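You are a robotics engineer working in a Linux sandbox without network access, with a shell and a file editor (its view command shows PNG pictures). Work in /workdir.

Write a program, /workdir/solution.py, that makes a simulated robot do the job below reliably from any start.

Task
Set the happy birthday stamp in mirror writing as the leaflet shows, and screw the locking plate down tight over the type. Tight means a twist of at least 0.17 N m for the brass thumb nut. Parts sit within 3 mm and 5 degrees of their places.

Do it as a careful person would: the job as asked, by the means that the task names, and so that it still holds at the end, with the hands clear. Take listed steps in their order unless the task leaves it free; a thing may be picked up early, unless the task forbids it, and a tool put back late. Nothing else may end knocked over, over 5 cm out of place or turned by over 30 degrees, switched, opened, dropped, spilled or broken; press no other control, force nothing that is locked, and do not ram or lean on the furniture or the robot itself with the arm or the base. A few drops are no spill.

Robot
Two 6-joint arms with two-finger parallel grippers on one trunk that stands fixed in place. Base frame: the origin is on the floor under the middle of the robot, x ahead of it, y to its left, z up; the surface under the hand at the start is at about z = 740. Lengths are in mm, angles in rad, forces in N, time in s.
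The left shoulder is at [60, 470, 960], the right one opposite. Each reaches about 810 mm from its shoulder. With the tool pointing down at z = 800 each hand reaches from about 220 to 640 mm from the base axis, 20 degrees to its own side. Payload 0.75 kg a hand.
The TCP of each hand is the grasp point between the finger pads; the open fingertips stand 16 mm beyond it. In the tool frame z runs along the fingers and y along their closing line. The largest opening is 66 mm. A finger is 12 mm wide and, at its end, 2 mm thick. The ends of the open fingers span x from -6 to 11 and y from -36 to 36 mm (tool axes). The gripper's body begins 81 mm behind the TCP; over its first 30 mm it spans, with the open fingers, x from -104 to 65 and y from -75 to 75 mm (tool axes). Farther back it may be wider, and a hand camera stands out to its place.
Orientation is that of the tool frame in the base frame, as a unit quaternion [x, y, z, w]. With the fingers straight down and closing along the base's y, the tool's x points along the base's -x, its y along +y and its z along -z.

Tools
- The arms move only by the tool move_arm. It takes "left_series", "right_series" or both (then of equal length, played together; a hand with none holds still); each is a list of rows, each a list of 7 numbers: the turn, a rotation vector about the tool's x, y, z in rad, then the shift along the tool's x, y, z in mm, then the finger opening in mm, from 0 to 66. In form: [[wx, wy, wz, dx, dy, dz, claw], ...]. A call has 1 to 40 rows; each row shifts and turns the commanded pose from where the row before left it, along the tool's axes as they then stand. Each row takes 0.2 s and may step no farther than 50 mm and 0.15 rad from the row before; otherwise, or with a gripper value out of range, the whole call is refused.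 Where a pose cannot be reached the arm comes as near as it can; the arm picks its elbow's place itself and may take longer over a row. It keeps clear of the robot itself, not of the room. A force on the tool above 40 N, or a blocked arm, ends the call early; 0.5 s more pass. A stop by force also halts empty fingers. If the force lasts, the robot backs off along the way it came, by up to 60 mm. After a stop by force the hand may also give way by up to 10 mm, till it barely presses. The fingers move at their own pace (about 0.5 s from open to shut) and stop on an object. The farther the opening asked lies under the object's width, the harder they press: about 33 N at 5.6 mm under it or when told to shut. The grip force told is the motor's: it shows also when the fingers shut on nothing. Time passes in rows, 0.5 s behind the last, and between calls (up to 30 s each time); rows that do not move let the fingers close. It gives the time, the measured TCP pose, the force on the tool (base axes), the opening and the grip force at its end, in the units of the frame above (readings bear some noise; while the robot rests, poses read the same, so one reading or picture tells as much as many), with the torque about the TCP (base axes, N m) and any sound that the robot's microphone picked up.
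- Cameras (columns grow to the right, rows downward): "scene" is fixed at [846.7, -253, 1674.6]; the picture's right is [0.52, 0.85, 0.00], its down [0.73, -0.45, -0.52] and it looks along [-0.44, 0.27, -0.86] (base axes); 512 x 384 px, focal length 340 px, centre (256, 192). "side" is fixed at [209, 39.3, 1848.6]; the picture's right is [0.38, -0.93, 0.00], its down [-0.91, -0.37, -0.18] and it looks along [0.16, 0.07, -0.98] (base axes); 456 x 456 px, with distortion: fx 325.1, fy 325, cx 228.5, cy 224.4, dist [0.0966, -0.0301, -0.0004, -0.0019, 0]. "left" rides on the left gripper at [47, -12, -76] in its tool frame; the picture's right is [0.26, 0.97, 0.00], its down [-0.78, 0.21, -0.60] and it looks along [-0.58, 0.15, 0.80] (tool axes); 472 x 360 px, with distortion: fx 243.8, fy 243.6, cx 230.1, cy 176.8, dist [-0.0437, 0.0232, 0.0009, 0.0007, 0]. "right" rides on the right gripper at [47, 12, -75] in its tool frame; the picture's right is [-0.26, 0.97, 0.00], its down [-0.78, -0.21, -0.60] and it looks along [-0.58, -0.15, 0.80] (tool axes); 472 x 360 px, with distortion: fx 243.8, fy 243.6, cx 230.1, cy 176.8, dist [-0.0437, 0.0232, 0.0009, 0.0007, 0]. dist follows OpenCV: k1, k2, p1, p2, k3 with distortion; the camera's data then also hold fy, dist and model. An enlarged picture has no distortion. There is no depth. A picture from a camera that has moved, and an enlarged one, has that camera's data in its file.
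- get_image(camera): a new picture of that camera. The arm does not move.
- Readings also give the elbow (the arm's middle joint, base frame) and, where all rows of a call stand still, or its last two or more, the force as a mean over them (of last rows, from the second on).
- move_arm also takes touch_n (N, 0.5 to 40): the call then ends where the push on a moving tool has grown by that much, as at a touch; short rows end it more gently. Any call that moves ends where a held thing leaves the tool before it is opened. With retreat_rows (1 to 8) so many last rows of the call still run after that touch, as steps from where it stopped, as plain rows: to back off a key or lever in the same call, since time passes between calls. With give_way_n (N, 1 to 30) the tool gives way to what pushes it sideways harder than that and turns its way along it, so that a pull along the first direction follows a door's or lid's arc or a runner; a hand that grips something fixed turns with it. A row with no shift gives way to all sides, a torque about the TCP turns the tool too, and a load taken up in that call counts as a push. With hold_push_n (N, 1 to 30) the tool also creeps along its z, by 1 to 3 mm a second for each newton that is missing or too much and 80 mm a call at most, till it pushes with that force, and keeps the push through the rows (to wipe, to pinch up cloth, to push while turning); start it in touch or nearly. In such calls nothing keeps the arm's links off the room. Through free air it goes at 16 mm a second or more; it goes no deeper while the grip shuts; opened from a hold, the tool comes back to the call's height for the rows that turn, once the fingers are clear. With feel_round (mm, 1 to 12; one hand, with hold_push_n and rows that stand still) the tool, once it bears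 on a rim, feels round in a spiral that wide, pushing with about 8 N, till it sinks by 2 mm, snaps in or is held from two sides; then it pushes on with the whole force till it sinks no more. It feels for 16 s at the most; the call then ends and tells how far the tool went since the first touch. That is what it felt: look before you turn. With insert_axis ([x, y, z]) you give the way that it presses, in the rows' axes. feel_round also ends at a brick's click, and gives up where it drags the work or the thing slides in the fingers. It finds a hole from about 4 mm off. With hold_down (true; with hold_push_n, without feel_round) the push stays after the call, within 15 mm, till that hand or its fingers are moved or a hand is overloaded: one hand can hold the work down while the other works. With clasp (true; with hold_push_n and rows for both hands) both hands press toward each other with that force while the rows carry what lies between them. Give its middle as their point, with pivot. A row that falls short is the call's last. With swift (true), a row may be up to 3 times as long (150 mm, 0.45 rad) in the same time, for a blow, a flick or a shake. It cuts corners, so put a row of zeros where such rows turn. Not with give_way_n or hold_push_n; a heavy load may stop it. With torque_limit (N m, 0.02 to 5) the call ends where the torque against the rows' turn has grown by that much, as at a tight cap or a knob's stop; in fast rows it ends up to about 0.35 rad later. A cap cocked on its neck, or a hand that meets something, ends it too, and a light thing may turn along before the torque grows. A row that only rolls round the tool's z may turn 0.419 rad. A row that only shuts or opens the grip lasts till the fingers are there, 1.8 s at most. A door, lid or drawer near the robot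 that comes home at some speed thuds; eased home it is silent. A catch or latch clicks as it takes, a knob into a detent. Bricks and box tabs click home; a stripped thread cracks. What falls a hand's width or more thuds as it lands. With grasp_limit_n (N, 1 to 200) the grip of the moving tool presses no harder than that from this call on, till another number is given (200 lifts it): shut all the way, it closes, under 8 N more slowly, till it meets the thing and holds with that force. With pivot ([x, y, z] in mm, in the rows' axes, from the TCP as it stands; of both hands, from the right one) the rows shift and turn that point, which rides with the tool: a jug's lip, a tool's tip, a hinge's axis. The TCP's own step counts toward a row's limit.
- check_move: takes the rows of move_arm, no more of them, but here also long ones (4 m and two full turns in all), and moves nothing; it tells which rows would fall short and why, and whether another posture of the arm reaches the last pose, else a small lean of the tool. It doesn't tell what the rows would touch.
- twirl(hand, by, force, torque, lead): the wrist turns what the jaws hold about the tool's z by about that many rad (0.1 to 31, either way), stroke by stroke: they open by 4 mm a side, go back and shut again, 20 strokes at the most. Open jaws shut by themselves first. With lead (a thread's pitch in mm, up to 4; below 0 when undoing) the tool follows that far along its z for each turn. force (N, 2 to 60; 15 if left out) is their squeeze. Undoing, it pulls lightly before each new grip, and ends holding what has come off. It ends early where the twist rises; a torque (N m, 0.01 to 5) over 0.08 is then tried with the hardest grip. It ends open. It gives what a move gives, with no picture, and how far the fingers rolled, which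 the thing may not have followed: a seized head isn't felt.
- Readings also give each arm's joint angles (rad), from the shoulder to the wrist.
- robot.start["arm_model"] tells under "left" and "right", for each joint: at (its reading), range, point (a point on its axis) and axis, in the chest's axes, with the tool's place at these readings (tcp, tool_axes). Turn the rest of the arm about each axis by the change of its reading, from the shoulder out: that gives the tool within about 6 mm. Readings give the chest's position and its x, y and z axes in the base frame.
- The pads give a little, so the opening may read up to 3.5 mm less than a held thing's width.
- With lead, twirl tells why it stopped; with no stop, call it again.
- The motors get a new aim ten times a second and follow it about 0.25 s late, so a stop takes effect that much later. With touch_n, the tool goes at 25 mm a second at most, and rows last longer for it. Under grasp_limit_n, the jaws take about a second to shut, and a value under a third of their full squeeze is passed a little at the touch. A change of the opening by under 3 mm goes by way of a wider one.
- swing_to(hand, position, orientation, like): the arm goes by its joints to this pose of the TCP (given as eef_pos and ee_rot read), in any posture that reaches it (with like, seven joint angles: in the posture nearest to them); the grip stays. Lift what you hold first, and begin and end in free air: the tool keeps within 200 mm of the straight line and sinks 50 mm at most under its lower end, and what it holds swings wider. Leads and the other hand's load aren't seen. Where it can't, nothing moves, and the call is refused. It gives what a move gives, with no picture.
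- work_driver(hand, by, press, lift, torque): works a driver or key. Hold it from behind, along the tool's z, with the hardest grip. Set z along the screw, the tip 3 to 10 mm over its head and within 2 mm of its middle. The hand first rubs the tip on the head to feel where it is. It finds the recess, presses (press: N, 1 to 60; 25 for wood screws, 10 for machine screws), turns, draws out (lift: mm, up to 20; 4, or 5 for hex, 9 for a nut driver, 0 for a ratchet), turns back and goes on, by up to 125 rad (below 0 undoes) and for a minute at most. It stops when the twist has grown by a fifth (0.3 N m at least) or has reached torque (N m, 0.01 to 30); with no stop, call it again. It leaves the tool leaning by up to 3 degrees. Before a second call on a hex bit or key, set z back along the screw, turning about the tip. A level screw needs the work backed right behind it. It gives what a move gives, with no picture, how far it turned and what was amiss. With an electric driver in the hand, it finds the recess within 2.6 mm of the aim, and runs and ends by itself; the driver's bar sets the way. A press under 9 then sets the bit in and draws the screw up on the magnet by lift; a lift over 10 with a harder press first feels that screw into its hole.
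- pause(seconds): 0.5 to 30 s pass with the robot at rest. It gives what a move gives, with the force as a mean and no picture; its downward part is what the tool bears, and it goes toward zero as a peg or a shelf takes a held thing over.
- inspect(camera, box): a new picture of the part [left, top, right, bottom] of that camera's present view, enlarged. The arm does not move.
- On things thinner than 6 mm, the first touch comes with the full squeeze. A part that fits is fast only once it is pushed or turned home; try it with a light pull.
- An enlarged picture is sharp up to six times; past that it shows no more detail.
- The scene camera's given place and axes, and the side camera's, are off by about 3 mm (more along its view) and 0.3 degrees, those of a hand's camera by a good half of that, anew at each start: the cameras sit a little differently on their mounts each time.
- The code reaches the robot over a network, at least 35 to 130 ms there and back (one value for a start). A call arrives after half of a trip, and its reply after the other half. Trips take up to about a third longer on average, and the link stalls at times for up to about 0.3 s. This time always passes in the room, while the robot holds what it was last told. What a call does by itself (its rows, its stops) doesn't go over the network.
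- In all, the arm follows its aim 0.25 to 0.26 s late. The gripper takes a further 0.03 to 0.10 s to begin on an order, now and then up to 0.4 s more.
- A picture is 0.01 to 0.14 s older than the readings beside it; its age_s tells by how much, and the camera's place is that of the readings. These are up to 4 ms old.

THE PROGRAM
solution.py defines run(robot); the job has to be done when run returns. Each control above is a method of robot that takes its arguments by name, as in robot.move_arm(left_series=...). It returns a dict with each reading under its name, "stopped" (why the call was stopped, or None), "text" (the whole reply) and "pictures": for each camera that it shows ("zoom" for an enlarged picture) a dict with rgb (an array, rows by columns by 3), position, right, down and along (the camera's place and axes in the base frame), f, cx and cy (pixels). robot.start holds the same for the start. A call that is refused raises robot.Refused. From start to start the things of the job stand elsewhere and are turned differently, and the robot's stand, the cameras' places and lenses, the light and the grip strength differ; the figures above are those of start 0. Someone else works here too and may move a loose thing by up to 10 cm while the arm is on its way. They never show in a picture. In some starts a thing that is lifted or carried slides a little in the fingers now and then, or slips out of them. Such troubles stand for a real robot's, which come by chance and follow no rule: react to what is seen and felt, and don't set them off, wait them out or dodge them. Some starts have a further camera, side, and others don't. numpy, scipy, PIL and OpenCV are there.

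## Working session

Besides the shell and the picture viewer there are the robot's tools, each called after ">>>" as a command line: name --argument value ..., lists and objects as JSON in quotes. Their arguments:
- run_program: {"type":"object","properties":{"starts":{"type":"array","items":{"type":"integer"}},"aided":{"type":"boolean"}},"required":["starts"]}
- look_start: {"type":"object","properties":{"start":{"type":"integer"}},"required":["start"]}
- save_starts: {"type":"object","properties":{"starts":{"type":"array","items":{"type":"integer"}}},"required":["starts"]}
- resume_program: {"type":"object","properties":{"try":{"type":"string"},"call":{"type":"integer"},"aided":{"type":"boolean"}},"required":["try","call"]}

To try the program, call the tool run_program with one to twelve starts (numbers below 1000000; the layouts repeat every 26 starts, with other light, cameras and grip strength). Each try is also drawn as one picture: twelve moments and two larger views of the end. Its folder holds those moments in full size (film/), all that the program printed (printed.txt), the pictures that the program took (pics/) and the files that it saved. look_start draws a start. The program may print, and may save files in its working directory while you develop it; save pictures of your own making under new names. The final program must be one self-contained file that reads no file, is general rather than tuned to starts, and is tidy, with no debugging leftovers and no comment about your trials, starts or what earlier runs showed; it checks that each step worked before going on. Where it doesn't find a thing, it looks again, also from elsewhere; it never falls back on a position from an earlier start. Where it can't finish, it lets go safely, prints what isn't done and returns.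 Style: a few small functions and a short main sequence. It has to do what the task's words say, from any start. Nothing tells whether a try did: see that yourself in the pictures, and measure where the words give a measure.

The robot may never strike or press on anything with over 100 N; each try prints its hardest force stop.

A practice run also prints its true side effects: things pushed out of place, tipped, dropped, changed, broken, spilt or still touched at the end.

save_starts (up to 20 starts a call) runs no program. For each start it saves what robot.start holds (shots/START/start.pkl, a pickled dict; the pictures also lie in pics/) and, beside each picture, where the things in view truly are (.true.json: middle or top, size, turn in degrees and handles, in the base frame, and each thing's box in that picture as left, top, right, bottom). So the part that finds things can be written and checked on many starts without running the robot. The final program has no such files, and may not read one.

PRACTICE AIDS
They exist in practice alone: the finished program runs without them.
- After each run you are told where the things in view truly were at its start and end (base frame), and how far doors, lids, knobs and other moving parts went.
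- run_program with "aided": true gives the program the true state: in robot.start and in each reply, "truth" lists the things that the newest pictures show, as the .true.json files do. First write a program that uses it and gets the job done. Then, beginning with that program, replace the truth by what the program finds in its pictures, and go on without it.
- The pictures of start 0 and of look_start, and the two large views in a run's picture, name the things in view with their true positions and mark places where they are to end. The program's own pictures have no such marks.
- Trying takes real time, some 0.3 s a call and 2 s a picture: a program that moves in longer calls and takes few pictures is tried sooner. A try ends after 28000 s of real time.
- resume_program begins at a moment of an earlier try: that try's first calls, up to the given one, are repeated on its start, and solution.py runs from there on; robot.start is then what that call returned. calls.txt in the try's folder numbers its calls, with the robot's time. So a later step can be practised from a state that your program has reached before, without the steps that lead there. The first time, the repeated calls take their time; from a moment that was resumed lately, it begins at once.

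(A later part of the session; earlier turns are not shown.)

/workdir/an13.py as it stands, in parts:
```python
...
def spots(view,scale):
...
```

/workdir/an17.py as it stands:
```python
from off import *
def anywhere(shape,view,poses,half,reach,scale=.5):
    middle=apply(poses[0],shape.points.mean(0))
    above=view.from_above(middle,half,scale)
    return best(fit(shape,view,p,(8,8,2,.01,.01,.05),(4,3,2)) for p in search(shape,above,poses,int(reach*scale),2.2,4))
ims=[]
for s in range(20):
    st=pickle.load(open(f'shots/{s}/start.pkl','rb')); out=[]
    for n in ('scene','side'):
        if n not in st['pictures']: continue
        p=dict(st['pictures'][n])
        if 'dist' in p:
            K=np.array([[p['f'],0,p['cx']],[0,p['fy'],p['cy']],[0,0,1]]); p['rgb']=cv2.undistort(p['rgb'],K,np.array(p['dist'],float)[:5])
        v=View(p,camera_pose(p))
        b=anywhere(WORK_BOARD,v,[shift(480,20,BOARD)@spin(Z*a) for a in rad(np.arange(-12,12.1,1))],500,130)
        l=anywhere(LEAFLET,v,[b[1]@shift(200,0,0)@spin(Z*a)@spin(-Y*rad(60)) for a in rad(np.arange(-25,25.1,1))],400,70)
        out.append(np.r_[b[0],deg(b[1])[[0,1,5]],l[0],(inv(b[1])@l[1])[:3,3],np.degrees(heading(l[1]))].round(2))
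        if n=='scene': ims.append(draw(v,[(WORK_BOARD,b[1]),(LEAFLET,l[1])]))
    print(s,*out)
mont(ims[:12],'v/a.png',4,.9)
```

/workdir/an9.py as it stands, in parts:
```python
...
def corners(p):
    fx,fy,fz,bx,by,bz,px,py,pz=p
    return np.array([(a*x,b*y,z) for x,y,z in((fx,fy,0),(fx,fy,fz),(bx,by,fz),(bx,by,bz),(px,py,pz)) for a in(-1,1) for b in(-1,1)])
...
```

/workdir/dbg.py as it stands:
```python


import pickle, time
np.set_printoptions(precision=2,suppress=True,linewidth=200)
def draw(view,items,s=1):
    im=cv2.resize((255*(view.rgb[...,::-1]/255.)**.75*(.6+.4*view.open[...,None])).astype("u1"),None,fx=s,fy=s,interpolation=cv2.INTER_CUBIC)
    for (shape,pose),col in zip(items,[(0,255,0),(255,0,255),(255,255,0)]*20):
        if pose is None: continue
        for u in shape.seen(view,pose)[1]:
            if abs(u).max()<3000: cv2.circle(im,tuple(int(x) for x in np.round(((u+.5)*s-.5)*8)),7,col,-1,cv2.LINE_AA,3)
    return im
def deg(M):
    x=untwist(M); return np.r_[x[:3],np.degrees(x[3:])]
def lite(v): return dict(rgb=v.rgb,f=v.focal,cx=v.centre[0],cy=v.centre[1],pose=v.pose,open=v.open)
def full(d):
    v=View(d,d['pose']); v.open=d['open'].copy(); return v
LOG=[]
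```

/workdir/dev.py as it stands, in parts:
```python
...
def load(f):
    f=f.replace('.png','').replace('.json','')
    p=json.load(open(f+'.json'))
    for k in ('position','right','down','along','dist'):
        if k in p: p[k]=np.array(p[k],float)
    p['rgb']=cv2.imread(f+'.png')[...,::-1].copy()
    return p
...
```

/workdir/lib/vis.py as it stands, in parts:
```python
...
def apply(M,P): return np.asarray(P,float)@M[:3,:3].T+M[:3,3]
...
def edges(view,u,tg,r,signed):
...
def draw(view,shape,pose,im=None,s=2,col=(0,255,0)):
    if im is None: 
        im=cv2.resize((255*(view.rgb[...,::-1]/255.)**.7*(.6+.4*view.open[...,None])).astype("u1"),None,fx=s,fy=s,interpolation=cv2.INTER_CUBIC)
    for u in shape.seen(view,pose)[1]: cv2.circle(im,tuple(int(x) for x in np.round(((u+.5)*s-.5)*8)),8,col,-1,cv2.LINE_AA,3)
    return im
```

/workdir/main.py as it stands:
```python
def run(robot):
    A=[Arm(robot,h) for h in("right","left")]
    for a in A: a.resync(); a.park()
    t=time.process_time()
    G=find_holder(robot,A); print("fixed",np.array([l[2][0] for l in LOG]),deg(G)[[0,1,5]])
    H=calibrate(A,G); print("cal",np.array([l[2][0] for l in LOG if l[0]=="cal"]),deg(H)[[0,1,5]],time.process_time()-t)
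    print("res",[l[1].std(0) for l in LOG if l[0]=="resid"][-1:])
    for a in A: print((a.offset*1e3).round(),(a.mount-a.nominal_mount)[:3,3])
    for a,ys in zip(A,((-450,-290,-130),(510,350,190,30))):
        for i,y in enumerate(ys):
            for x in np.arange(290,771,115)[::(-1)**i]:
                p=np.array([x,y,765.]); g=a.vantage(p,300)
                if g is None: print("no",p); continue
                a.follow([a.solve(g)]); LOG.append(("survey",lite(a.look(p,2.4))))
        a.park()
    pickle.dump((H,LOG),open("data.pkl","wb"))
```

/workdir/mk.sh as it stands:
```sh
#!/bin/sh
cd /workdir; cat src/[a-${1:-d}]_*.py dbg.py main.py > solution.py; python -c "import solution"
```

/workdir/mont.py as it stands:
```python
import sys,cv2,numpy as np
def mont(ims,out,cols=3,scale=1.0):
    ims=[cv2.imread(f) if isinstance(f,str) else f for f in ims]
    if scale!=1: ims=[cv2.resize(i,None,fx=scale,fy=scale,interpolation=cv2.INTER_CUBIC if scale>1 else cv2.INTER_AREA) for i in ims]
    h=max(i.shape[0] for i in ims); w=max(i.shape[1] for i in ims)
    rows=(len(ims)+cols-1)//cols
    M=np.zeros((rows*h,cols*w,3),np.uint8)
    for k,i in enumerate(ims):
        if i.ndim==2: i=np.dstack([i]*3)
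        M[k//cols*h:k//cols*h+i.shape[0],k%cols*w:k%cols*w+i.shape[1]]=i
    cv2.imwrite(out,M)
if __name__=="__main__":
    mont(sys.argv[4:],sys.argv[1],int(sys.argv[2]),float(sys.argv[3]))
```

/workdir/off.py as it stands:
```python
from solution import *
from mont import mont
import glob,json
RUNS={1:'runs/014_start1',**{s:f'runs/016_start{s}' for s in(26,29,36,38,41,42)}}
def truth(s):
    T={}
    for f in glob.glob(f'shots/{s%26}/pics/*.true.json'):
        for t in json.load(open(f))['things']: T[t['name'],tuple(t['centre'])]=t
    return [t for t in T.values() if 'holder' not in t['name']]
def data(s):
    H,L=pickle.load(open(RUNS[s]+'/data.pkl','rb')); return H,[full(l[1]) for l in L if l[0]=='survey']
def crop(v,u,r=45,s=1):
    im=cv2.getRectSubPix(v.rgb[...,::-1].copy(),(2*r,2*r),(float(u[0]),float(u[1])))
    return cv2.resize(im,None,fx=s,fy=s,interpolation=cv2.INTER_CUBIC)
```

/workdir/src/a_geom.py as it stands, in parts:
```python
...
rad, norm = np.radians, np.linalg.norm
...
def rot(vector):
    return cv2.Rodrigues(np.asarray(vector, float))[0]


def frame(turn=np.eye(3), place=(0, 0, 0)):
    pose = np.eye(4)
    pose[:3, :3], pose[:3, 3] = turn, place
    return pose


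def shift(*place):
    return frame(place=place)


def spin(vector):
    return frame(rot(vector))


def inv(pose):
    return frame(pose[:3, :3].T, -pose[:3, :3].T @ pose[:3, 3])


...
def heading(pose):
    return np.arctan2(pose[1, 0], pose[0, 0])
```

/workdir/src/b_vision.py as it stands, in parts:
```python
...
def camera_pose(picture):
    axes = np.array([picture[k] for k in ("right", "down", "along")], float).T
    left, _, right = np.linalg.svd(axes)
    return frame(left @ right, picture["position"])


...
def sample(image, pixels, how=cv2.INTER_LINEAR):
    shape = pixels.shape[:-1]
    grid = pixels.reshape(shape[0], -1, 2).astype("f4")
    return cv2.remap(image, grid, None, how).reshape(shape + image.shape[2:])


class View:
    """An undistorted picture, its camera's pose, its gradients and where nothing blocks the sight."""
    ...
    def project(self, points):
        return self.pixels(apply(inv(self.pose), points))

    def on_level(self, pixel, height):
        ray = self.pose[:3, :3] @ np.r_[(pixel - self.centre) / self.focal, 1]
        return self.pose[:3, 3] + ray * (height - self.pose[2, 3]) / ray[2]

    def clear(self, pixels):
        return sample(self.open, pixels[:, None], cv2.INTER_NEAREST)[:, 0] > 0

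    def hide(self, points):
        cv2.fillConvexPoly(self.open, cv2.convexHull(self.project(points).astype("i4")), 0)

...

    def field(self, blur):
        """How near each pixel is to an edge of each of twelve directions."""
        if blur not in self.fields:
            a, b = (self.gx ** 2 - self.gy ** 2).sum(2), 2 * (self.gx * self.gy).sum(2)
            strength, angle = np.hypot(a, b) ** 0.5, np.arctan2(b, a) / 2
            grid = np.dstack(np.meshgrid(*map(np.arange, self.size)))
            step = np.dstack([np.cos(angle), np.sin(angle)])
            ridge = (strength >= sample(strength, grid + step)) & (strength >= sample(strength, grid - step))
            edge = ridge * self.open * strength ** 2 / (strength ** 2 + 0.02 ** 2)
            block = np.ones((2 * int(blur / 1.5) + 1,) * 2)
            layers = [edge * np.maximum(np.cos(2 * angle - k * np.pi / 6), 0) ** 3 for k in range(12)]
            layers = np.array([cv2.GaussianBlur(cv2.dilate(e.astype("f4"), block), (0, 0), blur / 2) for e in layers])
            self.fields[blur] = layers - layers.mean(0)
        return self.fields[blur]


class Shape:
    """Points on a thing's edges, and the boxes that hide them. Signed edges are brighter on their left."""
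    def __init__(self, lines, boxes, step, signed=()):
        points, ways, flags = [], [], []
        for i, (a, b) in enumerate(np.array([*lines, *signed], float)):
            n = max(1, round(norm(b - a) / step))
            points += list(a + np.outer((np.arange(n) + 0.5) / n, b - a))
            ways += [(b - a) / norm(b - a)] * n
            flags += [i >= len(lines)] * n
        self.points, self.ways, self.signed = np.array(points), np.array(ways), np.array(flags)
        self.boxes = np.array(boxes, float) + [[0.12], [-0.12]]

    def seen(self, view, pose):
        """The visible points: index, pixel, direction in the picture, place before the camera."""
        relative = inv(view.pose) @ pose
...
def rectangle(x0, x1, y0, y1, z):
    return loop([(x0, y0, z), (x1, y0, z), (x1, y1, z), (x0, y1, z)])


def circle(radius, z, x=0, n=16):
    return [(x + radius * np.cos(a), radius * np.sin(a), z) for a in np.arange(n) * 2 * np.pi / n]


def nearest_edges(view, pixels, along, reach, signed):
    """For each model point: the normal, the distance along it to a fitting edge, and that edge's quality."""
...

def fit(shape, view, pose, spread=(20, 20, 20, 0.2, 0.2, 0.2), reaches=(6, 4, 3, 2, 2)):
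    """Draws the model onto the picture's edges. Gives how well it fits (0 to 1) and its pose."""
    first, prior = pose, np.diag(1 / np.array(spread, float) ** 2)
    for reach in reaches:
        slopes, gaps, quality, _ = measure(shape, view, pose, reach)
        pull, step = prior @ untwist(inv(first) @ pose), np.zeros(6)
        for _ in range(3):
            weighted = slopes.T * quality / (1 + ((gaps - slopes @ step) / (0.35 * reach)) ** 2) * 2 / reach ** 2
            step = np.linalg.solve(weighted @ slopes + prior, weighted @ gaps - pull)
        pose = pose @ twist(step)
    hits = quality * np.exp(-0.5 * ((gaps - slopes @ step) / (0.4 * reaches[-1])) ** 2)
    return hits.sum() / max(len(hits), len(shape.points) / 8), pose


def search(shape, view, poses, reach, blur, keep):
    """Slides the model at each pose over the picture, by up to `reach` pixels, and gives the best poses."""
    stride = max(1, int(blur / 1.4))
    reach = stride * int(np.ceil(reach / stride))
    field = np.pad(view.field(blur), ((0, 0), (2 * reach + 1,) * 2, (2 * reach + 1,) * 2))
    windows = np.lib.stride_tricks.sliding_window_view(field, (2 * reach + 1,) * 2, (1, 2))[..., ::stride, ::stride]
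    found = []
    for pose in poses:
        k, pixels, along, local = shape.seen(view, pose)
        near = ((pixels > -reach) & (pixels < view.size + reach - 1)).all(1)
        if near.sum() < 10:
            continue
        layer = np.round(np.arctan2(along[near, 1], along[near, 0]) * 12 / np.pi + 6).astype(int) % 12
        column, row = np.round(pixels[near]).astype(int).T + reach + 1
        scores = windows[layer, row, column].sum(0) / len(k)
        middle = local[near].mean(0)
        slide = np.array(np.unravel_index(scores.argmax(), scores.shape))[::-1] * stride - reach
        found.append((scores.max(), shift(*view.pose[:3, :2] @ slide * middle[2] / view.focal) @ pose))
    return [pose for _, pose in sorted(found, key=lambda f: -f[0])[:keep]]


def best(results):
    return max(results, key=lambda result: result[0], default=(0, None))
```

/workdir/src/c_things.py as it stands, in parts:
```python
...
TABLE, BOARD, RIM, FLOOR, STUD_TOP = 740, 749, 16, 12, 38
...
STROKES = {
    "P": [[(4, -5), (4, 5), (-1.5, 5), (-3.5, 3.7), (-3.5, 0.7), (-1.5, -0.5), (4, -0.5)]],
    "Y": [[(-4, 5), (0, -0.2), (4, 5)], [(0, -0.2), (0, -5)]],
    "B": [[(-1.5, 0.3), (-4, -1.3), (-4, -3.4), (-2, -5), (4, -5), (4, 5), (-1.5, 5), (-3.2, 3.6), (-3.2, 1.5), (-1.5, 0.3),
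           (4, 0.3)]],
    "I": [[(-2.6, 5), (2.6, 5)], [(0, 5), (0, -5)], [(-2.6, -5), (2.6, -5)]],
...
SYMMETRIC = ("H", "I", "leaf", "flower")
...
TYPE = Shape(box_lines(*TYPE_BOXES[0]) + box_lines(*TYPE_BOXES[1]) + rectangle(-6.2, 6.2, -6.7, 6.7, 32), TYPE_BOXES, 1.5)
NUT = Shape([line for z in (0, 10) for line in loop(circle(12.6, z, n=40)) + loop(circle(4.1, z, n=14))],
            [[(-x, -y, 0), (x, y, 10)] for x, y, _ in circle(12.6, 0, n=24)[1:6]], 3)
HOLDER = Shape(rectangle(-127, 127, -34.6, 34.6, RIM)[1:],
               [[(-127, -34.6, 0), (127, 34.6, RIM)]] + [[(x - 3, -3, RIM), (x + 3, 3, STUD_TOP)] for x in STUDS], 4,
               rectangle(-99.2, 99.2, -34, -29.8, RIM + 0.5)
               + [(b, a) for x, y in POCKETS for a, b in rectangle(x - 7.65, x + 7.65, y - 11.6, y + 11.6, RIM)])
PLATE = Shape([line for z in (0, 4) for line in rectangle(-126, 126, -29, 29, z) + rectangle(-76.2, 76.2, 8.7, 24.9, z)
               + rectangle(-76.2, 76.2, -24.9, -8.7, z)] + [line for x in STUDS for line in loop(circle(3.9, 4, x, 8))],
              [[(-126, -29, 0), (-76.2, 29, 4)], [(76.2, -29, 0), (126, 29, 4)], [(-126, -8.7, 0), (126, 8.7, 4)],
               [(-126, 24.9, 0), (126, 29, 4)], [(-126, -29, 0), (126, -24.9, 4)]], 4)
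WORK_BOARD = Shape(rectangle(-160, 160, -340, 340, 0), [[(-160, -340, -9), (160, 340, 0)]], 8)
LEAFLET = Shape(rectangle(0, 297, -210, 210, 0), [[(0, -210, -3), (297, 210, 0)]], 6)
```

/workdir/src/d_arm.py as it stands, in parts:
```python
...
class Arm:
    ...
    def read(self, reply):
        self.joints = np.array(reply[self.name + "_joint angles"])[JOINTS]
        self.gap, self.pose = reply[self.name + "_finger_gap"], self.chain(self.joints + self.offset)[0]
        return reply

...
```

View /workdir/v/a.png

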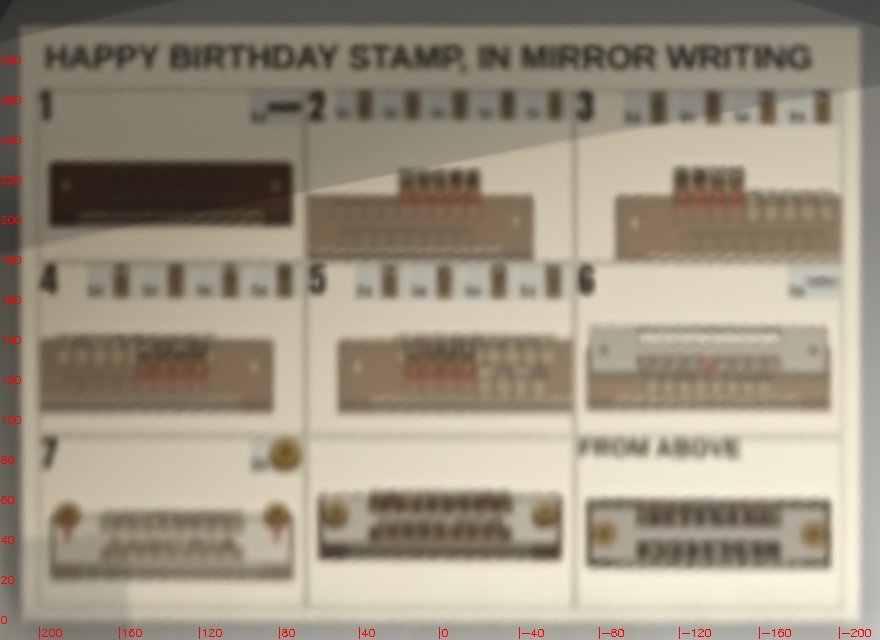

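```bash
cd /workdir && python - <<'E'
s=open('src/b_vision.py').read()
s=s.replace('''def fit(shape, view, pose, spread=(20, 20, 20, 0.2, 0.2, 0.2), reaches=(6, 4, 3, 2, 2)):
    """Draws the model onto the picture's edges. Gives how well it fits (0 to 1) and its pose."""
    first, prior = pose, np.diag(1 / np.array(spread, float) ** 2)
''','''def fit(shape, view, pose, spread=(20, 20, 20, 0.2, 0.2, 0.2), reaches=(6, 4, 3, 2, 2), axes=np.eye(3)):
    """Draws the model onto the picture's edges, free by `spread` along and about `axes`. Gives the fit (0 to 1) and pose."""
    root = np.kron(np.eye(2), axes.T @ pose[:3, :3]) / np.array(spread)[:, None]
    first, prior = pose, root.T @ root
''')
s=s.replace('''    def field(self, blur):
        """How near each pixel is to an edge of each of twelve directions."""
        if blur not in self.fields:''','''    def spots(self, scale):
        """Pixels with sharp edges of several directions round them; `scale` is in pixels a millimetre."""
        xx, xy, yy = (self.gx ** 2).sum(2), (self.gx * self.gy).sum(2), (self.gy ** 2).sum(2)
        sharp = np.maximum((xx + yy) ** 0.5 - cv2.GaussianBlur((xx + yy) ** 0.5, (0, 0), 2.5), 0)
        weight = self.open * sharp ** 2 / (sharp ** 2 + 0.012 ** 2) / (xx + yy + 1e-9)
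        xx, xy, yy = (cv2.GaussianBlur(weight * t, (0, 0), 6.5 * scale) for t in (xx, xy, yy))
        corner = (xx + yy) / 2 - np.hypot((xx - yy) / 2, xy)
        peaks = np.argwhere((corner == cv2.dilate(corner, np.ones((2 * int(8 * scale) + 1,) * 2))) & (corner > 0.025))
        return peaks[np.argsort(-corner[tuple(peaks.T)]), ::-1]

    def field(self, blur, border):
        """How near each pixel is to an edge of each of twelve directions."""
        if (blur, border) not in self.fields:''')
s=s.replace('''            self.fields[blur] = layers - layers.mean(0)
        return self.fields[blur]''','''            self.fields[blur, border] = np.pad(layers - layers.mean(0), ((0,), (border,), (border,)))
        return self.fields[blur, border]''')
s=s.replace('''    field = np.pad(view.field(blur), ((0, 0), (2 * reach + 1,) * 2, (2 * reach + 1,) * 2))
''','''    field = view.field(blur, 2 * reach + 1)
''')
s=s.replace('''        self.boxes = np.array(boxes, float) + [[0.12], [-0.12]]
''','''        self.boxes = np.array(boxes, float) + [[0.12], [-0.12]]
        self.corners = np.array([c for box in self.boxes for c in itertools.product(*box.T)])
        self.middle = (self.corners.min(0) + self.corners.max(0)) / 2
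''')
open('src/b_vision.py','w').write(s)
s=open('src/c_things.py').read()
s=s.replace('''LEAFLET = Shape(rectangle(0, 297, -210, 210, 0), [[(0, -210, -3), (297, 210, 0)]], 6)''','''LEAFLET = Shape(rectangle(0, 297, -210, 210, 0) + rectangle(197, 229, 73, 194, 0) + rectangle(27, 60, -195, -73, 0)
                + rectangle(104, 140, 83, 200, 0), [[(0, -210, -3), (297, 210, 0)]], 6)''')
open('src/c_things.py','w').write(s)
E
cat > src/f_find.py <<'E'


# ---------------------------------------------------------------- finding and reading the small parts

def turns(tilts, span, step):
    return [rot(Z * yaw) @ rot(rad(tilt)) for tilt in tilts for yaw in rad(np.arange(0, span, step))]


ATTITUDES = [  # the likeliest first: shape, orientations, how firmly these are known
    (TYPE, turns([0 * X], 180, 10), 0.02), (NUT, [np.eye(3)], 0.02), (TYPE, turns([90 * Y, 98 * X], 360, 10), 0.02),
    (NUT, turns([25 * X, 45 * X, 65 * X, 90 * X], 360, 20), 0.2),
    (TYPE, turns([k * axis for k in (25, 50, 72, 112) for axis in (X, Y)], 360, 12) + turns([180 * X], 180, 10), 0.2)]


def glyph_image(name):
    image = np.zeros((201, 201), "u1")
    cv2.polylines(image, [np.round(np.array(line) * 15 + 100).astype("i4") for line in STROKES[name]], False, 255, 23)
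    return cv2.GaussianBlur(cv2.resize(image, (67, 67), interpolation=cv2.INTER_AREA).astype("f4"), (0, 0), 1.3)[4:-4, 4:-4]


GLYPHS = {name: glyph_image(name) for name in STROKES}


def read_glyph(view, pose):
    """How surely a type's face is read (0 to 1), its name, and its pose turned so that the glyph is upright."""
    steps, sight = np.arange(-34, 35) / 5, apply(inv(pose), view.pose[:3, 3]) - 33 * Z
    pixels = view.project(apply(pose, np.dstack([*np.meshgrid(steps, steps), np.full((69, 69), 32.9)])))
    if sight[2] < 0.35 * norm(sight) or view.clear(pixels.reshape(-1, 2)).mean() < 0.9:
        return 0, None, pose
    ink = -np.log(sample(view.rgb, pixels).min(2) + np.float32(20))
    found = sorted((cv2.matchTemplate(np.rot90(ink, k).copy(), image, cv2.TM_CCOEFF_NORMED).max(), name, k)
                   for name, image in GLYPHS.items() for k in range(2 if name in SYMMETRIC else 4))
    score, name, k = found[-1]
    return score, name, pose @ spin(Z * k * np.pi / 2)


def identify(view, pixel, ground, reach, attitudes=ATTITUDES):
    """The type or nut that lies within `reach` mm of a pixel: fit, shape and pose."""
    found = []
    for shape, orientations, firm in attitudes:
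        poses = []
        for turn in orientations:
            height = ground - ((shape.corners - shape.middle) @ turn[2]).min()
            poses.append(frame(turn, view.on_level(pixel, height)) @ shift(*-shape.middle))
        scale = view.focal / apply(inv(view.pose), view.on_level(pixel, ground))[2]
        for pose in search(shape, view, poses, 8 * round(reach * scale / 8), max(3, round(scale * 1.2)), 3):
            score, pose = fit(shape, view, pose, (8, 8, 6, firm, firm, 0.2))
            found.append((score - firm / 4, shape, pose))
        if best(found)[0] > 0.75:
            break
    return max(found, key=lambda f: f[0], default=(0, None, None))
E
./mk.sh f; cat > an18.py <<'E'
from off import *
import sys
exec(open('an17.py').read().split('ims=[]')[0])
res={}
for s in RUNS:
    H,L=pickle.load(open(RUNS[s]+'/data.pkl','rb')); V=[full(l[1]) for l in L if l[0]=='survey']; T=truth(s)
    st=pickle.load(open(f'shots/{s%26}/start.pkl','rb')); p=dict(st['pictures']['side'])
    if 'dist' in p:
        K=np.array([[p['f'],0,p['cx']],[0,p['fy'],p['cy']],[0,0,1]]); p['rgb']=cv2.undistort(p['rgb'],K,np.array(p['dist'],float)[:5])
    v=View(p,camera_pose(p))
    b=anywhere(WORK_BOARD,v,[shift(480,20,BOARD)@spin(Z*a) for a in rad(np.arange(-12,12.1,1))],500,130)[1]
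    lf=anywhere(LEAFLET,v,[b@shift(200,0,0)@spin(Z*a)@spin(-Y*rad(60)) for a in rad(np.arange(-25,25.1,1))],400,70)[1]
    m=np.array([520,20,765.]); P=best(anywhere(PLATE,full(l[1]),[shift(*m)@spin(Z*a) for a in rad(np.arange(0,180,2.5))],280,160,.8) for l in L if l[0]=='fixed')[1]
    t0=time.process_time(); out=[]
    for iv,v in enumerate(V):
        keep=v.open.copy()
        v.hide(apply(H,HOLDER.corners*[1.03,1.1,1])); v.hide(apply(P,PLATE.corners*[1.03,1.15,1])); v.hide(apply(lf,LEAFLET.corners+[10,0,0]))
        U=v.spots(2); v.open=keep
        for u in U:
            if v.on_level(u,750)[0]<200: continue
            sc,sh,q=identify(v,u,745,18)
            if sh is None: continue
            c=apply(q,sh.middle); d=[norm(c[:2]-t['centre'][:2]) for t in T]; g=read_glyph(v,q) if sh is TYPE else (0,'nut',q)
            out.append((sc,sh is TYPE,q,iv,u,min(d),T[np.argmin(d)],g))
    res[s]=out
    tr=[o for o in out if o[5]<15]; 
    print(s,len(out),'t',round(time.process_time()-t0),'true best',np.sort([max([o[0] for o in tr if o[6] is t],default=0) for t in T]))
    print('  other',[(round(float(o[0]),2),o[7][1],round(float(o[7][0]),2),*apply(o[2],TYPE.middle)[:2].round().astype(int).tolist()) for o in sorted(out,key=lambda o:-o[0]) if o[5]>=15 and o[0]>.45])
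pickle.dump(res,open('res18.pkl','wb'))
E
python an18.py
```

```text
< truncated: earlier output is in /tmp/bash_jobs.1000/d43345e4a0a3/stdout >
470, 305)]
41 221 t 95 true best [0.59 0.62 0.62 0.66 0.67 0.67 0.67 0.68 0.68 0.69 0.69 0.7  0.71 0.72 0.72]
  other [(0.91, 'nut', 0.0, 795, 393), (0.91, 'nut', 0.0, 430, -92), (0.91, 'nut', 0.0, 451, 396), (0.89, 'nut', 0.0, 876, 638), (0.89, 'nut', 0.0, 336, 398), (0.88, 'nut', 0.0, 707, 98), (0.87, 'nut', 0.0, 568, 238), (0.86, 'nut', 0.0, 739, 460), (0.85, 'nut', 0.0, 451, 238), (0.85, 'nut', 0.0, 878, 298), (0.84, 'nut', 0.0, 504, 453), (0.84, 'nut', 0.0, 873, 465), (0.84, 'nut', 0.0, 741, 295), (0.83, 'nut', 0.0, 502, 611), (0.83, 'nut', 0.0, 809, 227), (0.82, 'nut', 0.0, 389, 293), (0.82, 'nut', 0.0, 689, 413), (0.82, 'nut', 0.0, 620, 453), (0.82, 'nut', 0.0, 389, 292), (0.81, 'nut', 0.0, 619, 611), (0.81, 'nut', 0.0, 502, 612), (0.8, 'nut', 0.0, 502, 292), (0.8, 'nut', 0.0, 618, 609), (0.8, 'nut', 0.0, 389, 451), (0.8, 'nut', 0.0, 396, 23), (0.8, 'nut', 0.0, 388, 612), (0.8, 'nut', 0.0, 864, 135), (0.77, 'nut', 0.0, 387, 611), (0.76, None, 0.0, 383, -399), (0.75, None, 0.0, 675, -55), (0.74, 'nut', 0.0, 396, 24), (0.73, 'nut', 0.0, 227, -292), (0.73, 'nut', 0.0, 771, -292), (0.72, 'nut', 0.0, 230, -270), (0.72, None, 0.0, 382, -401), (0.72, 'nut', 0.0, 599, 104), (0.71, 'nut', 0.0, 616, 95), (0.7, 'nut', 0.0, 571, -100), (0.7, None, 0.0, 381, -406), (0.69, 'nut', 0.0, 230, -292), (0.68, None, 0.0, 615, 298), (0.68, 'A', 0.92, 364, -251), (0.68, 'nut', 0.0, 679, 229), (0.68, None, 0.0, 384, -398), (0.68, None, 0.0, 382, -407), (0.67, None, 0.0, 281, 251), (0.67, 'nut', 0.0, 294, 533), (0.67, None, 0.0, 279, -215), (0.67, 'nut', 0.0, 700, -292), (0.67, None, 0.0, 278, -332), (0.66, 'nut', 0.0, 583, 104), (0.66, 'nut', 0.0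, 484, -29), (0.66, 'nut', 0.0, 575, 109), (0.65, 'nut', 0.0, 567, 81), (0.65, None, 0.0, 282, 126), (0.64, None, 0.0, 280, 39), (0.64, 'nut', 0.0, 721, 651), (0.63, 'nut', 0.0, 866, -290), (0.63, 'nut', 0.0, 688, 114), (0.63, 'nut', 0.0, 499, -378), (0.63, 'nut', 0.0, 355, 314), (0.63, 'nut', 0.0, 228, -408), (0.63, 'nut', 0.0, 270, -112), (0.62, 'nut', 0.0, 230, -303), (0.62, None, 0.0, 278, -217), (0.61, None, 0.0, 686, 108), (0.61, 'nut', 0.0, 511, 249), (0.6, 'nut', 0.0, 515, 231), (0.6, None, 0.0, 570, 102), (0.6, None, 0.0, 236, -178), (0.6, None, 0.0, 274, -432), (0.6, 'nut', 0.0, 862, 107), (0.6, 'nut', 0.0, 507, -17), (0.6, None, 0.0, 441, 79), (0.6, 'A', 0.97, 362, -251), (0.59, None, 0.0, 687, 105), (0.58, None, 0.0, 281, 416), (0.58, None, 0.0, 687, 108), (0.58, None, 0.0, 689, -301), (0.58, None, 0.0, 341, 321), (0.58, None, 0.0, 283, -220), (0.58, 'nut', 0.0, 269, -354), (0.57, 'nut', 0.0, 262, -338), (0.57, 'nut', 0.0, 324, 266), (0.57, 'nut', 0.0, 866, 61), (0.57, 'nut', 0.0, 257, 449), (0.57, 'nut', 0.0, 274, -512), (0.57, 'nut', 0.0, 635, -353), (0.56, 'nut', 0.0, 653, 110), (0.56, None, 0.0, 619, 287), (0.56, 'nut', 0.0, 494, -374), (0.56, None, 0.0, 297, -501), (0.55, None, 0.0, 278, -309), (0.55, 'nut', 0.0, 655, 306), (0.55, 'nut', 0.0, 229, -56), (0.55, None, 0.0, 281, -32), (0.54, None, 0.0, 260, -432), (0.54, 'nut', 0.0, 227, -385), (0.54, 'nut', 0.0, 291, -383), (0.54, 'nut', 0.0, 500, -372), (0.54, None, 0.0, 238, -62), (0.54, 'nut', 0.0, 567, -92), (0.54, 'nut', 0.0, 325, 116), (0.53, None, 0.0, 278, 94), (0.53, 'nut', 0.0, 381, -392), (0.53, 'nut', 0.0, 222, 267), (0.53, 'nut', 0.0, 690, -149), (0.53, 'nut', 0.0, 499, -372), (0.52, 'nut', 0.0, 274, -557), (0.52, None, 0.0, 278, -135), (0.52, 'nut', 0.0, 228, 124), (0.51, 'nut', 0.0, 229, -180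), (0.51, 'nut', 0.0, 258, 561), (0.51, 'nut', 0.0, 290, -69), (0.51, 'nut', 0.0, 654, -343), (0.5, 'nut', 0.0, 462, -371), (0.49, None, 0.0, 277, 464), (0.49, 'nut', 0.0, 809, 23), (0.48, 'nut', 0.0, 582, 109), (0.48, 'nut', 0.0, 233, 255), (0.48, 'nut', 0.0, 227, 11), (0.48, 'nut', 0.0, 251, 449), (0.47, 'nut', 0.0, 223, 113), (0.47, 'nut', 0.0, 229, -19), (0.46, None, 0.0, 240, 212), (0.46, None, 0.0, 354, 320), (0.46, 'nut', 0.0, 250, -192), (0.45, 'nut', 0.0, 271, -29), (0.45, 'nut', 0.0, 231, -155), (0.45, 'nut', 0.0, 224, -384)]
Still running in the background as job /tmp/bash_jobs.1000/d43345e4a0a3 (pid 1496).
```

```bash
cd /workdir && kill -- -$(cat /tmp/bash_jobs.1000/d43345e4a0a3/pid) 2>/dev/null; python - <<'E'
s=open('src/f_find.py').read()
s=s.replace('''            found.append((score - firm / 4, shape, pose))
''','''            shown = view.clear(shape.seen(view, pose)[1]).mean() if score else 0
            found.append((score * min(1, shown / 0.85) - firm / 4, shape, pose))
''')
s=s.replace("> 0.75:","> 0.66:")
open('src/f_find.py','w').write(s)
s=open('an18.py').read()
s=s.replace("for s in RUNS:","for s in map(int,sys.argv[1:]):")
s=s[:s.index("    print('  other'")]+"    pickle.dump(out,open(f'res18_{s}.pkl','wb'))\n"
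open('an18.py','w').write(s)
E
./mk.sh f; export OMP_NUM_THREADS=1; (python an18.py 1 36 > o1.txt &  python an18.py 41 42 > o2.txt; wait); cat o1.txt o2.txt
cat > an19.py <<'E'
from off import *
import sys
ims=[]
for s in map(int,sys.argv[1:]):
    out=pickle.load(open(f'res18_{s}.pkl','rb')); H,V=data(s)
    for o in [o for o in sorted(out,key=lambda o:-o[0]) if o[5]>=15][:20]:
        v=V[o[3]]; sh=TYPE if o[1] else NUT; u=v.project(apply(o[2],sh.middle))
        im=cv2.getRectSubPix(draw(v,[(sh,o[2])],1.5),(150,130),tuple(map(float,u*1.5))); cv2.putText(im,f'{o[0]:.2f} {o[7][1]}',(2,14),0,.5,(0,0,255),1); ims.append(im)
mont(ims,'v/a.png',10)
E
python an19.py 1 36 41 42
```

```text
1 227 t 118 true best [0.61 0.64 0.65 0.67 0.67 0.68 0.69 0.7  0.7  0.71 0.71 0.72 0.73 0.73 0.77]
36 191 t 69 true best [0.6  0.61 0.62 0.64 0.66 0.66 0.67 0.67 0.68 0.69 0.69 0.71 0.73 0.73 0.78]
41 221 t 122 true best [0.53 0.59 0.59 0.62 0.62 0.63 0.64 0.67 0.67 0.68 0.68 0.69 0.7  0.71 0.72]
42 130 t 49 true best [0.52 0.55 0.56 0.57 0.61 0.61 0.62 0.64 0.65 0.65 0.66 0.69 0.69 0.69 0.71]
```

View /workdir/v/a.png

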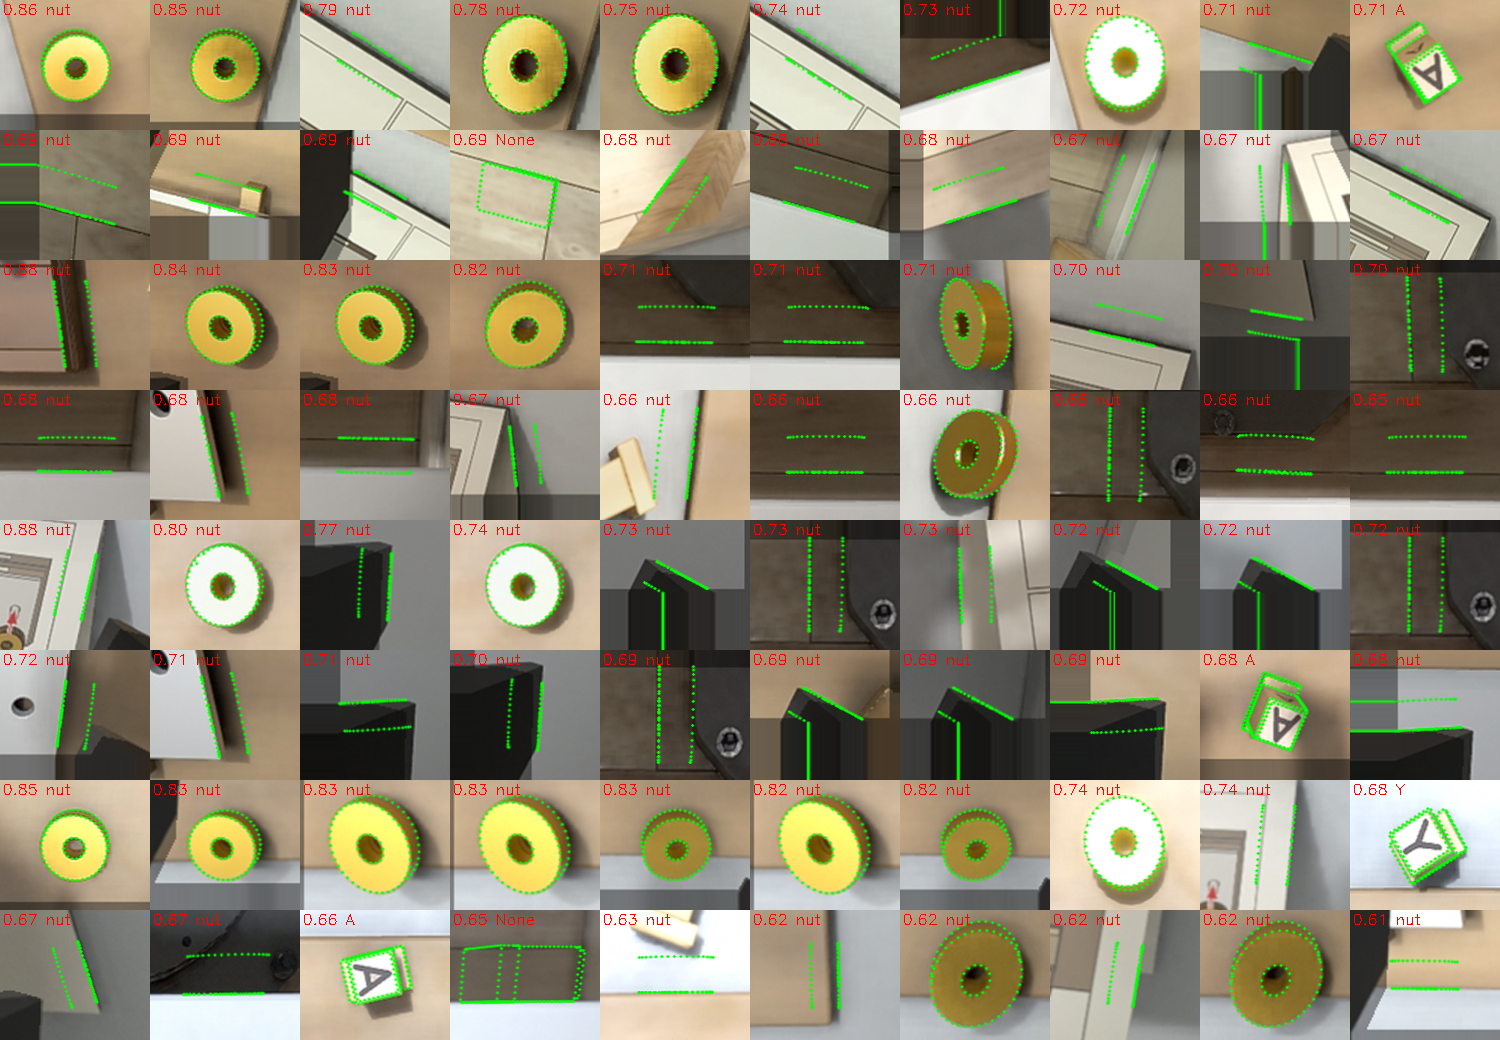

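```bash
cd /workdir && python - <<'E'
s=open('src/f_find.py').read()
s=s.replace('''            score, pose = fit(shape, view, pose, (8, 8, 6, firm, firm, 0.2))
            shown = view.clear(shape.seen(view, pose)[1]).mean() if score else 0
            found.append((score * min(1, shown / 0.85) - firm / 4, shape, pose))
''','''            pose = fit(shape, view, pose, (8, 8, 6, firm, firm, 0.2))[1]
            found.append((support(shape, view, pose) - firm / 5, shape, pose))
''')
s=s.replace("> 0.66:","> 0.55:").replace("45 * X, 65 * X, 90 * X","45 * X, 65 * X, 85 * X")
open('src/f_find.py','w').write(s)
s=open('src/b_vision.py').read()
s=s.replace('''def search(shape''','''def support(shape, view, pose):
    """The share of a model's edges that the picture shows, in the direction in which it shows fewest."""
    k, pixels, along, _ = shape.seen(view, pose)
    if len(k) < 20:
        return 0
    _, gaps, quality = nearest_edges(view, pixels, along, 2, shape.signed[k])
    weights = np.abs(along @ np.array(circle(1, 0, n=16))[:8, :2].T) ** 2
    counted = np.where(view.clear(pixels), 1, 0.6)
    return (quality * np.exp(-0.5 * (gaps / 0.8) ** 2) @ weights / (counted @ weights + 0.03 * len(k))).min()


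def search(shape''').replace("(corner > 0.025)","(corner > 0.045)")
open('src/b_vision.py','w').write(s)
E
./mk.sh f; export OMP_NUM_THREADS=1; (python an18.py 1 36 26 > o1.txt &  python an18.py 41 42 29 38 > o2.txt; wait); cat o1.txt o2.txt; sed -i 's/\[:20\]/[4:19]/; s/png.,10/png'"'"',15/; s/(150,130)/(120,120)/' an19.py; python an19.py 1 26 29 36 38 41 42
```

```text
1 168 t 111 true best [0.51 0.51 0.58 0.58 0.58 0.61 0.61 0.61 0.62 0.63 0.64 0.66 0.66 0.67 0.72]
36 134 t 50 true best [0.55 0.55 0.56 0.57 0.57 0.57 0.58 0.59 0.59 0.6  0.61 0.62 0.63 0.65 0.7 ]
26 94 t 37 true best [0.54 0.55 0.55 0.56 0.56 0.57 0.57 0.58 0.6  0.62 0.62 0.63 0.64 0.65 0.66]
41 152 t 107 true best [0.48 0.54 0.54 0.54 0.55 0.55 0.56 0.57 0.57 0.59 0.6  0.6  0.64 0.65 0.65]
42 99 t 40 true best [0.41 0.46 0.51 0.51 0.52 0.53 0.55 0.56 0.57 0.57 0.58 0.58 0.59 0.6  0.61]
29 122 t 49 true best [0.49 0.53 0.54 0.55 0.55 0.56 0.57 0.58 0.6  0.6  0.61 0.62 0.67 0.67 0.71]
38 100 t 46 true best [0.45 0.47 0.49 0.49 0.5  0.51 0.54 0.55 0.56 0.56 0.56 0.59 0.6  0.61 0.62]
```

View /workdir/v/a.png

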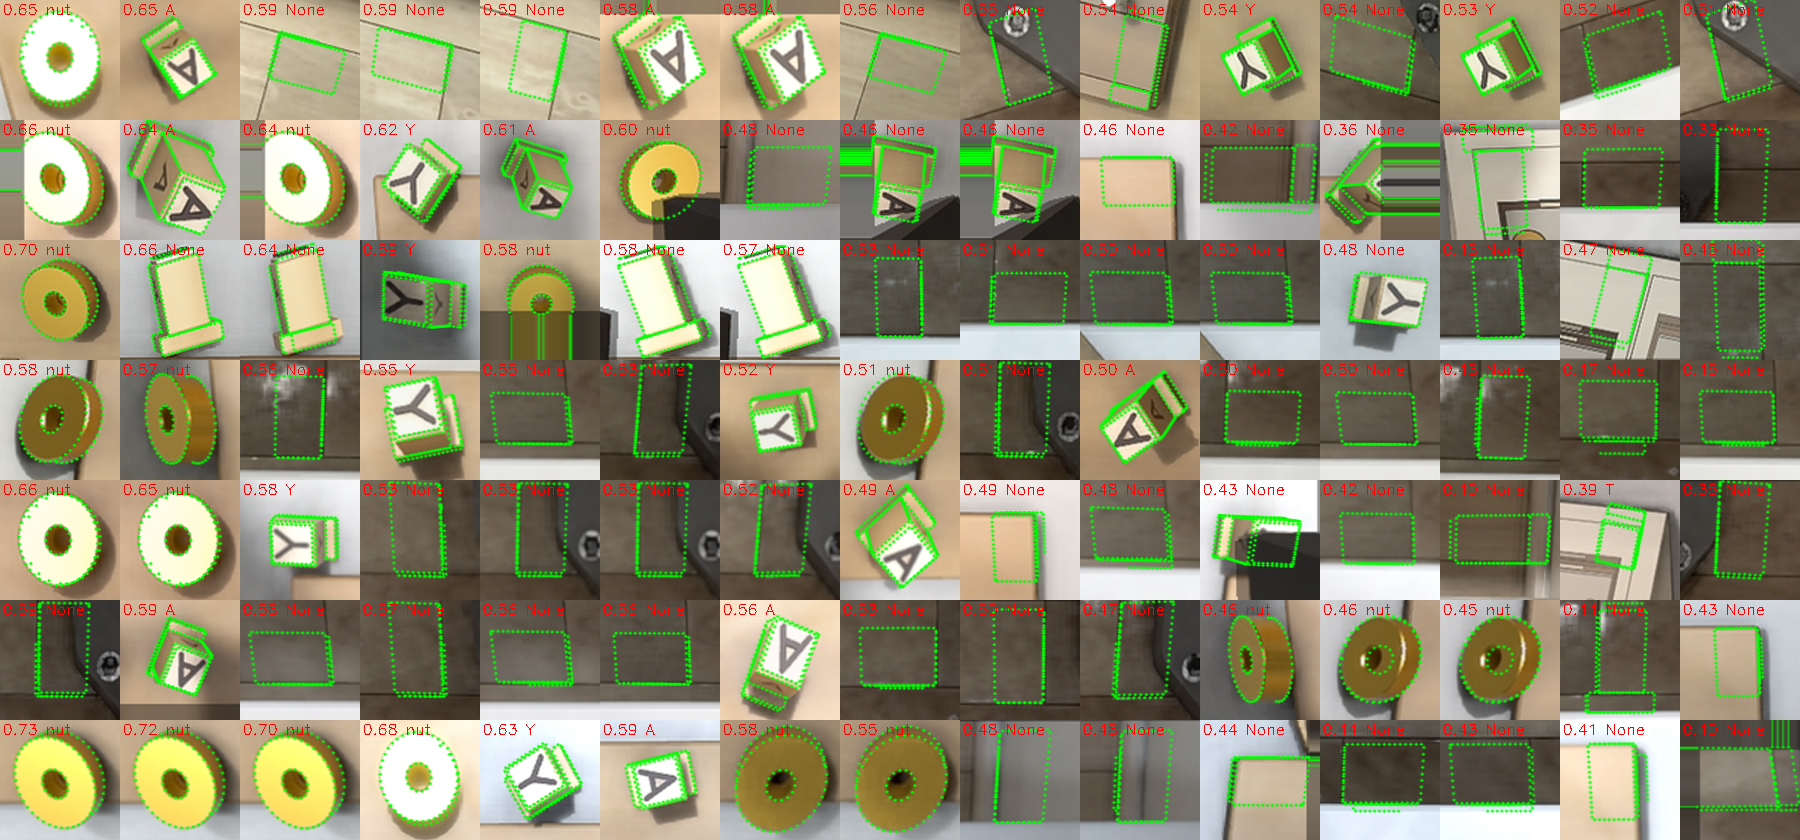

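```bash
cd /workdir && python - <<'E'
s=open('src/b_vision.py').read()
a=s.index('def support'); b=s.index('def search(')
s=s[:a]+'''def support(shape, view, pose):
    """The share of a model's edges that the picture shows, with most weight on the side where it shows fewest."""
    k, pixels, along, _ = shape.seen(view, pose)
    if len(k) < 20:
        return 0
    normal, gaps, quality = nearest_edges(view, pixels, along, 2, shape.signed[k])
    outward = normal * np.sign((normal * (pixels - view.project(apply(pose, shape.middle)))).sum(1))[:, None]
    sides = np.maximum(outward @ np.array(circle(1, 0, n=12))[:, :2].T, 0) ** 2
    shares = quality * np.exp(-0.5 * (gaps / 0.8) ** 2) @ sides / (np.where(view.clear(pixels), 1, 0.6) @ sides + 0.01 * len(k))
    return (shares.min() + np.median(shares)) / 2


'''+s[b:]
open('src/b_vision.py','w').write(s)
s=open('an18.py').read()
s=s.replace("if v.on_level(u,750)[0]<200","if v.on_level(u,750)[0]<b[0,3]-215")
open('an18.py','w').write(s)
E
sed -i 's/> 0.55:/> 0.52:/' src/f_find.py; ./mk.sh f; export OMP_NUM_THREADS=1; (python an18.py 1 36 26 > o1.txt &  python an18.py 41 42 29 38 > o2.txt; wait); cat o1.txt o2.txt; sed -i 's/\[4:19\]/[6:21]/' an19.py; python an19.py 1 26 29 36 38 41 42
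python - <<'E'
from off import *
import collections
bad=[];good=[]
for s in RUNS:
    for o in pickle.load(open(f'res18_{s}.pkl','rb')):
        if o[5]<15 and o[1] and o[0]>.35:
            t=o[6]; n=t['name'].replace('letter ','').replace(' type',''); g=o[7]
            if g[1] is None: continue
            dy=(np.degrees(heading(g[2]))-t['yaw']+90)%(180 if g[1] in SYMMETRIC else 360)-90
            if g[1].lower()!=n or abs(dy)>8: bad.append((s,n,g[1],round(float(g[0]),2),round(float(o[0]),2),round(dy),t['tilt']))
            else: good.append(g[0])
print(len(good),np.percentile(good,[0,2,10,50]),bad)
E
```

```text
1 91 t 68 true best [0.53 0.54 0.55 0.58 0.59 0.6  0.61 0.61 0.63 0.64 0.65 0.66 0.67 0.68 0.71]
36 84 t 34 true best [0.55 0.56 0.56 0.57 0.57 0.58 0.58 0.6  0.61 0.61 0.62 0.63 0.64 0.66 0.66]
26 87 t 37 true best [0.53 0.53 0.55 0.55 0.56 0.56 0.58 0.58 0.59 0.6  0.61 0.61 0.64 0.64 0.67]
41 103 t 70 true best [0.49 0.52 0.54 0.55 0.55 0.56 0.56 0.56 0.58 0.59 0.59 0.6  0.64 0.65 0.66]
42 94 t 42 true best [0.4  0.43 0.5  0.5  0.53 0.55 0.56 0.56 0.57 0.57 0.58 0.58 0.59 0.6  0.61]
29 71 t 29 true best [0.53 0.55 0.57 0.57 0.58 0.58 0.58 0.59 0.59 0.6  0.61 0.63 0.64 0.66 0.71]
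38 67 t 31 true best [0.41 0.45 0.47 0.48 0.49 0.53 0.54 0.54 0.56 0.57 0.58 0.61 0.61 0.62 0.63]
162 [0.74 0.78 0.85 0.96] []
```

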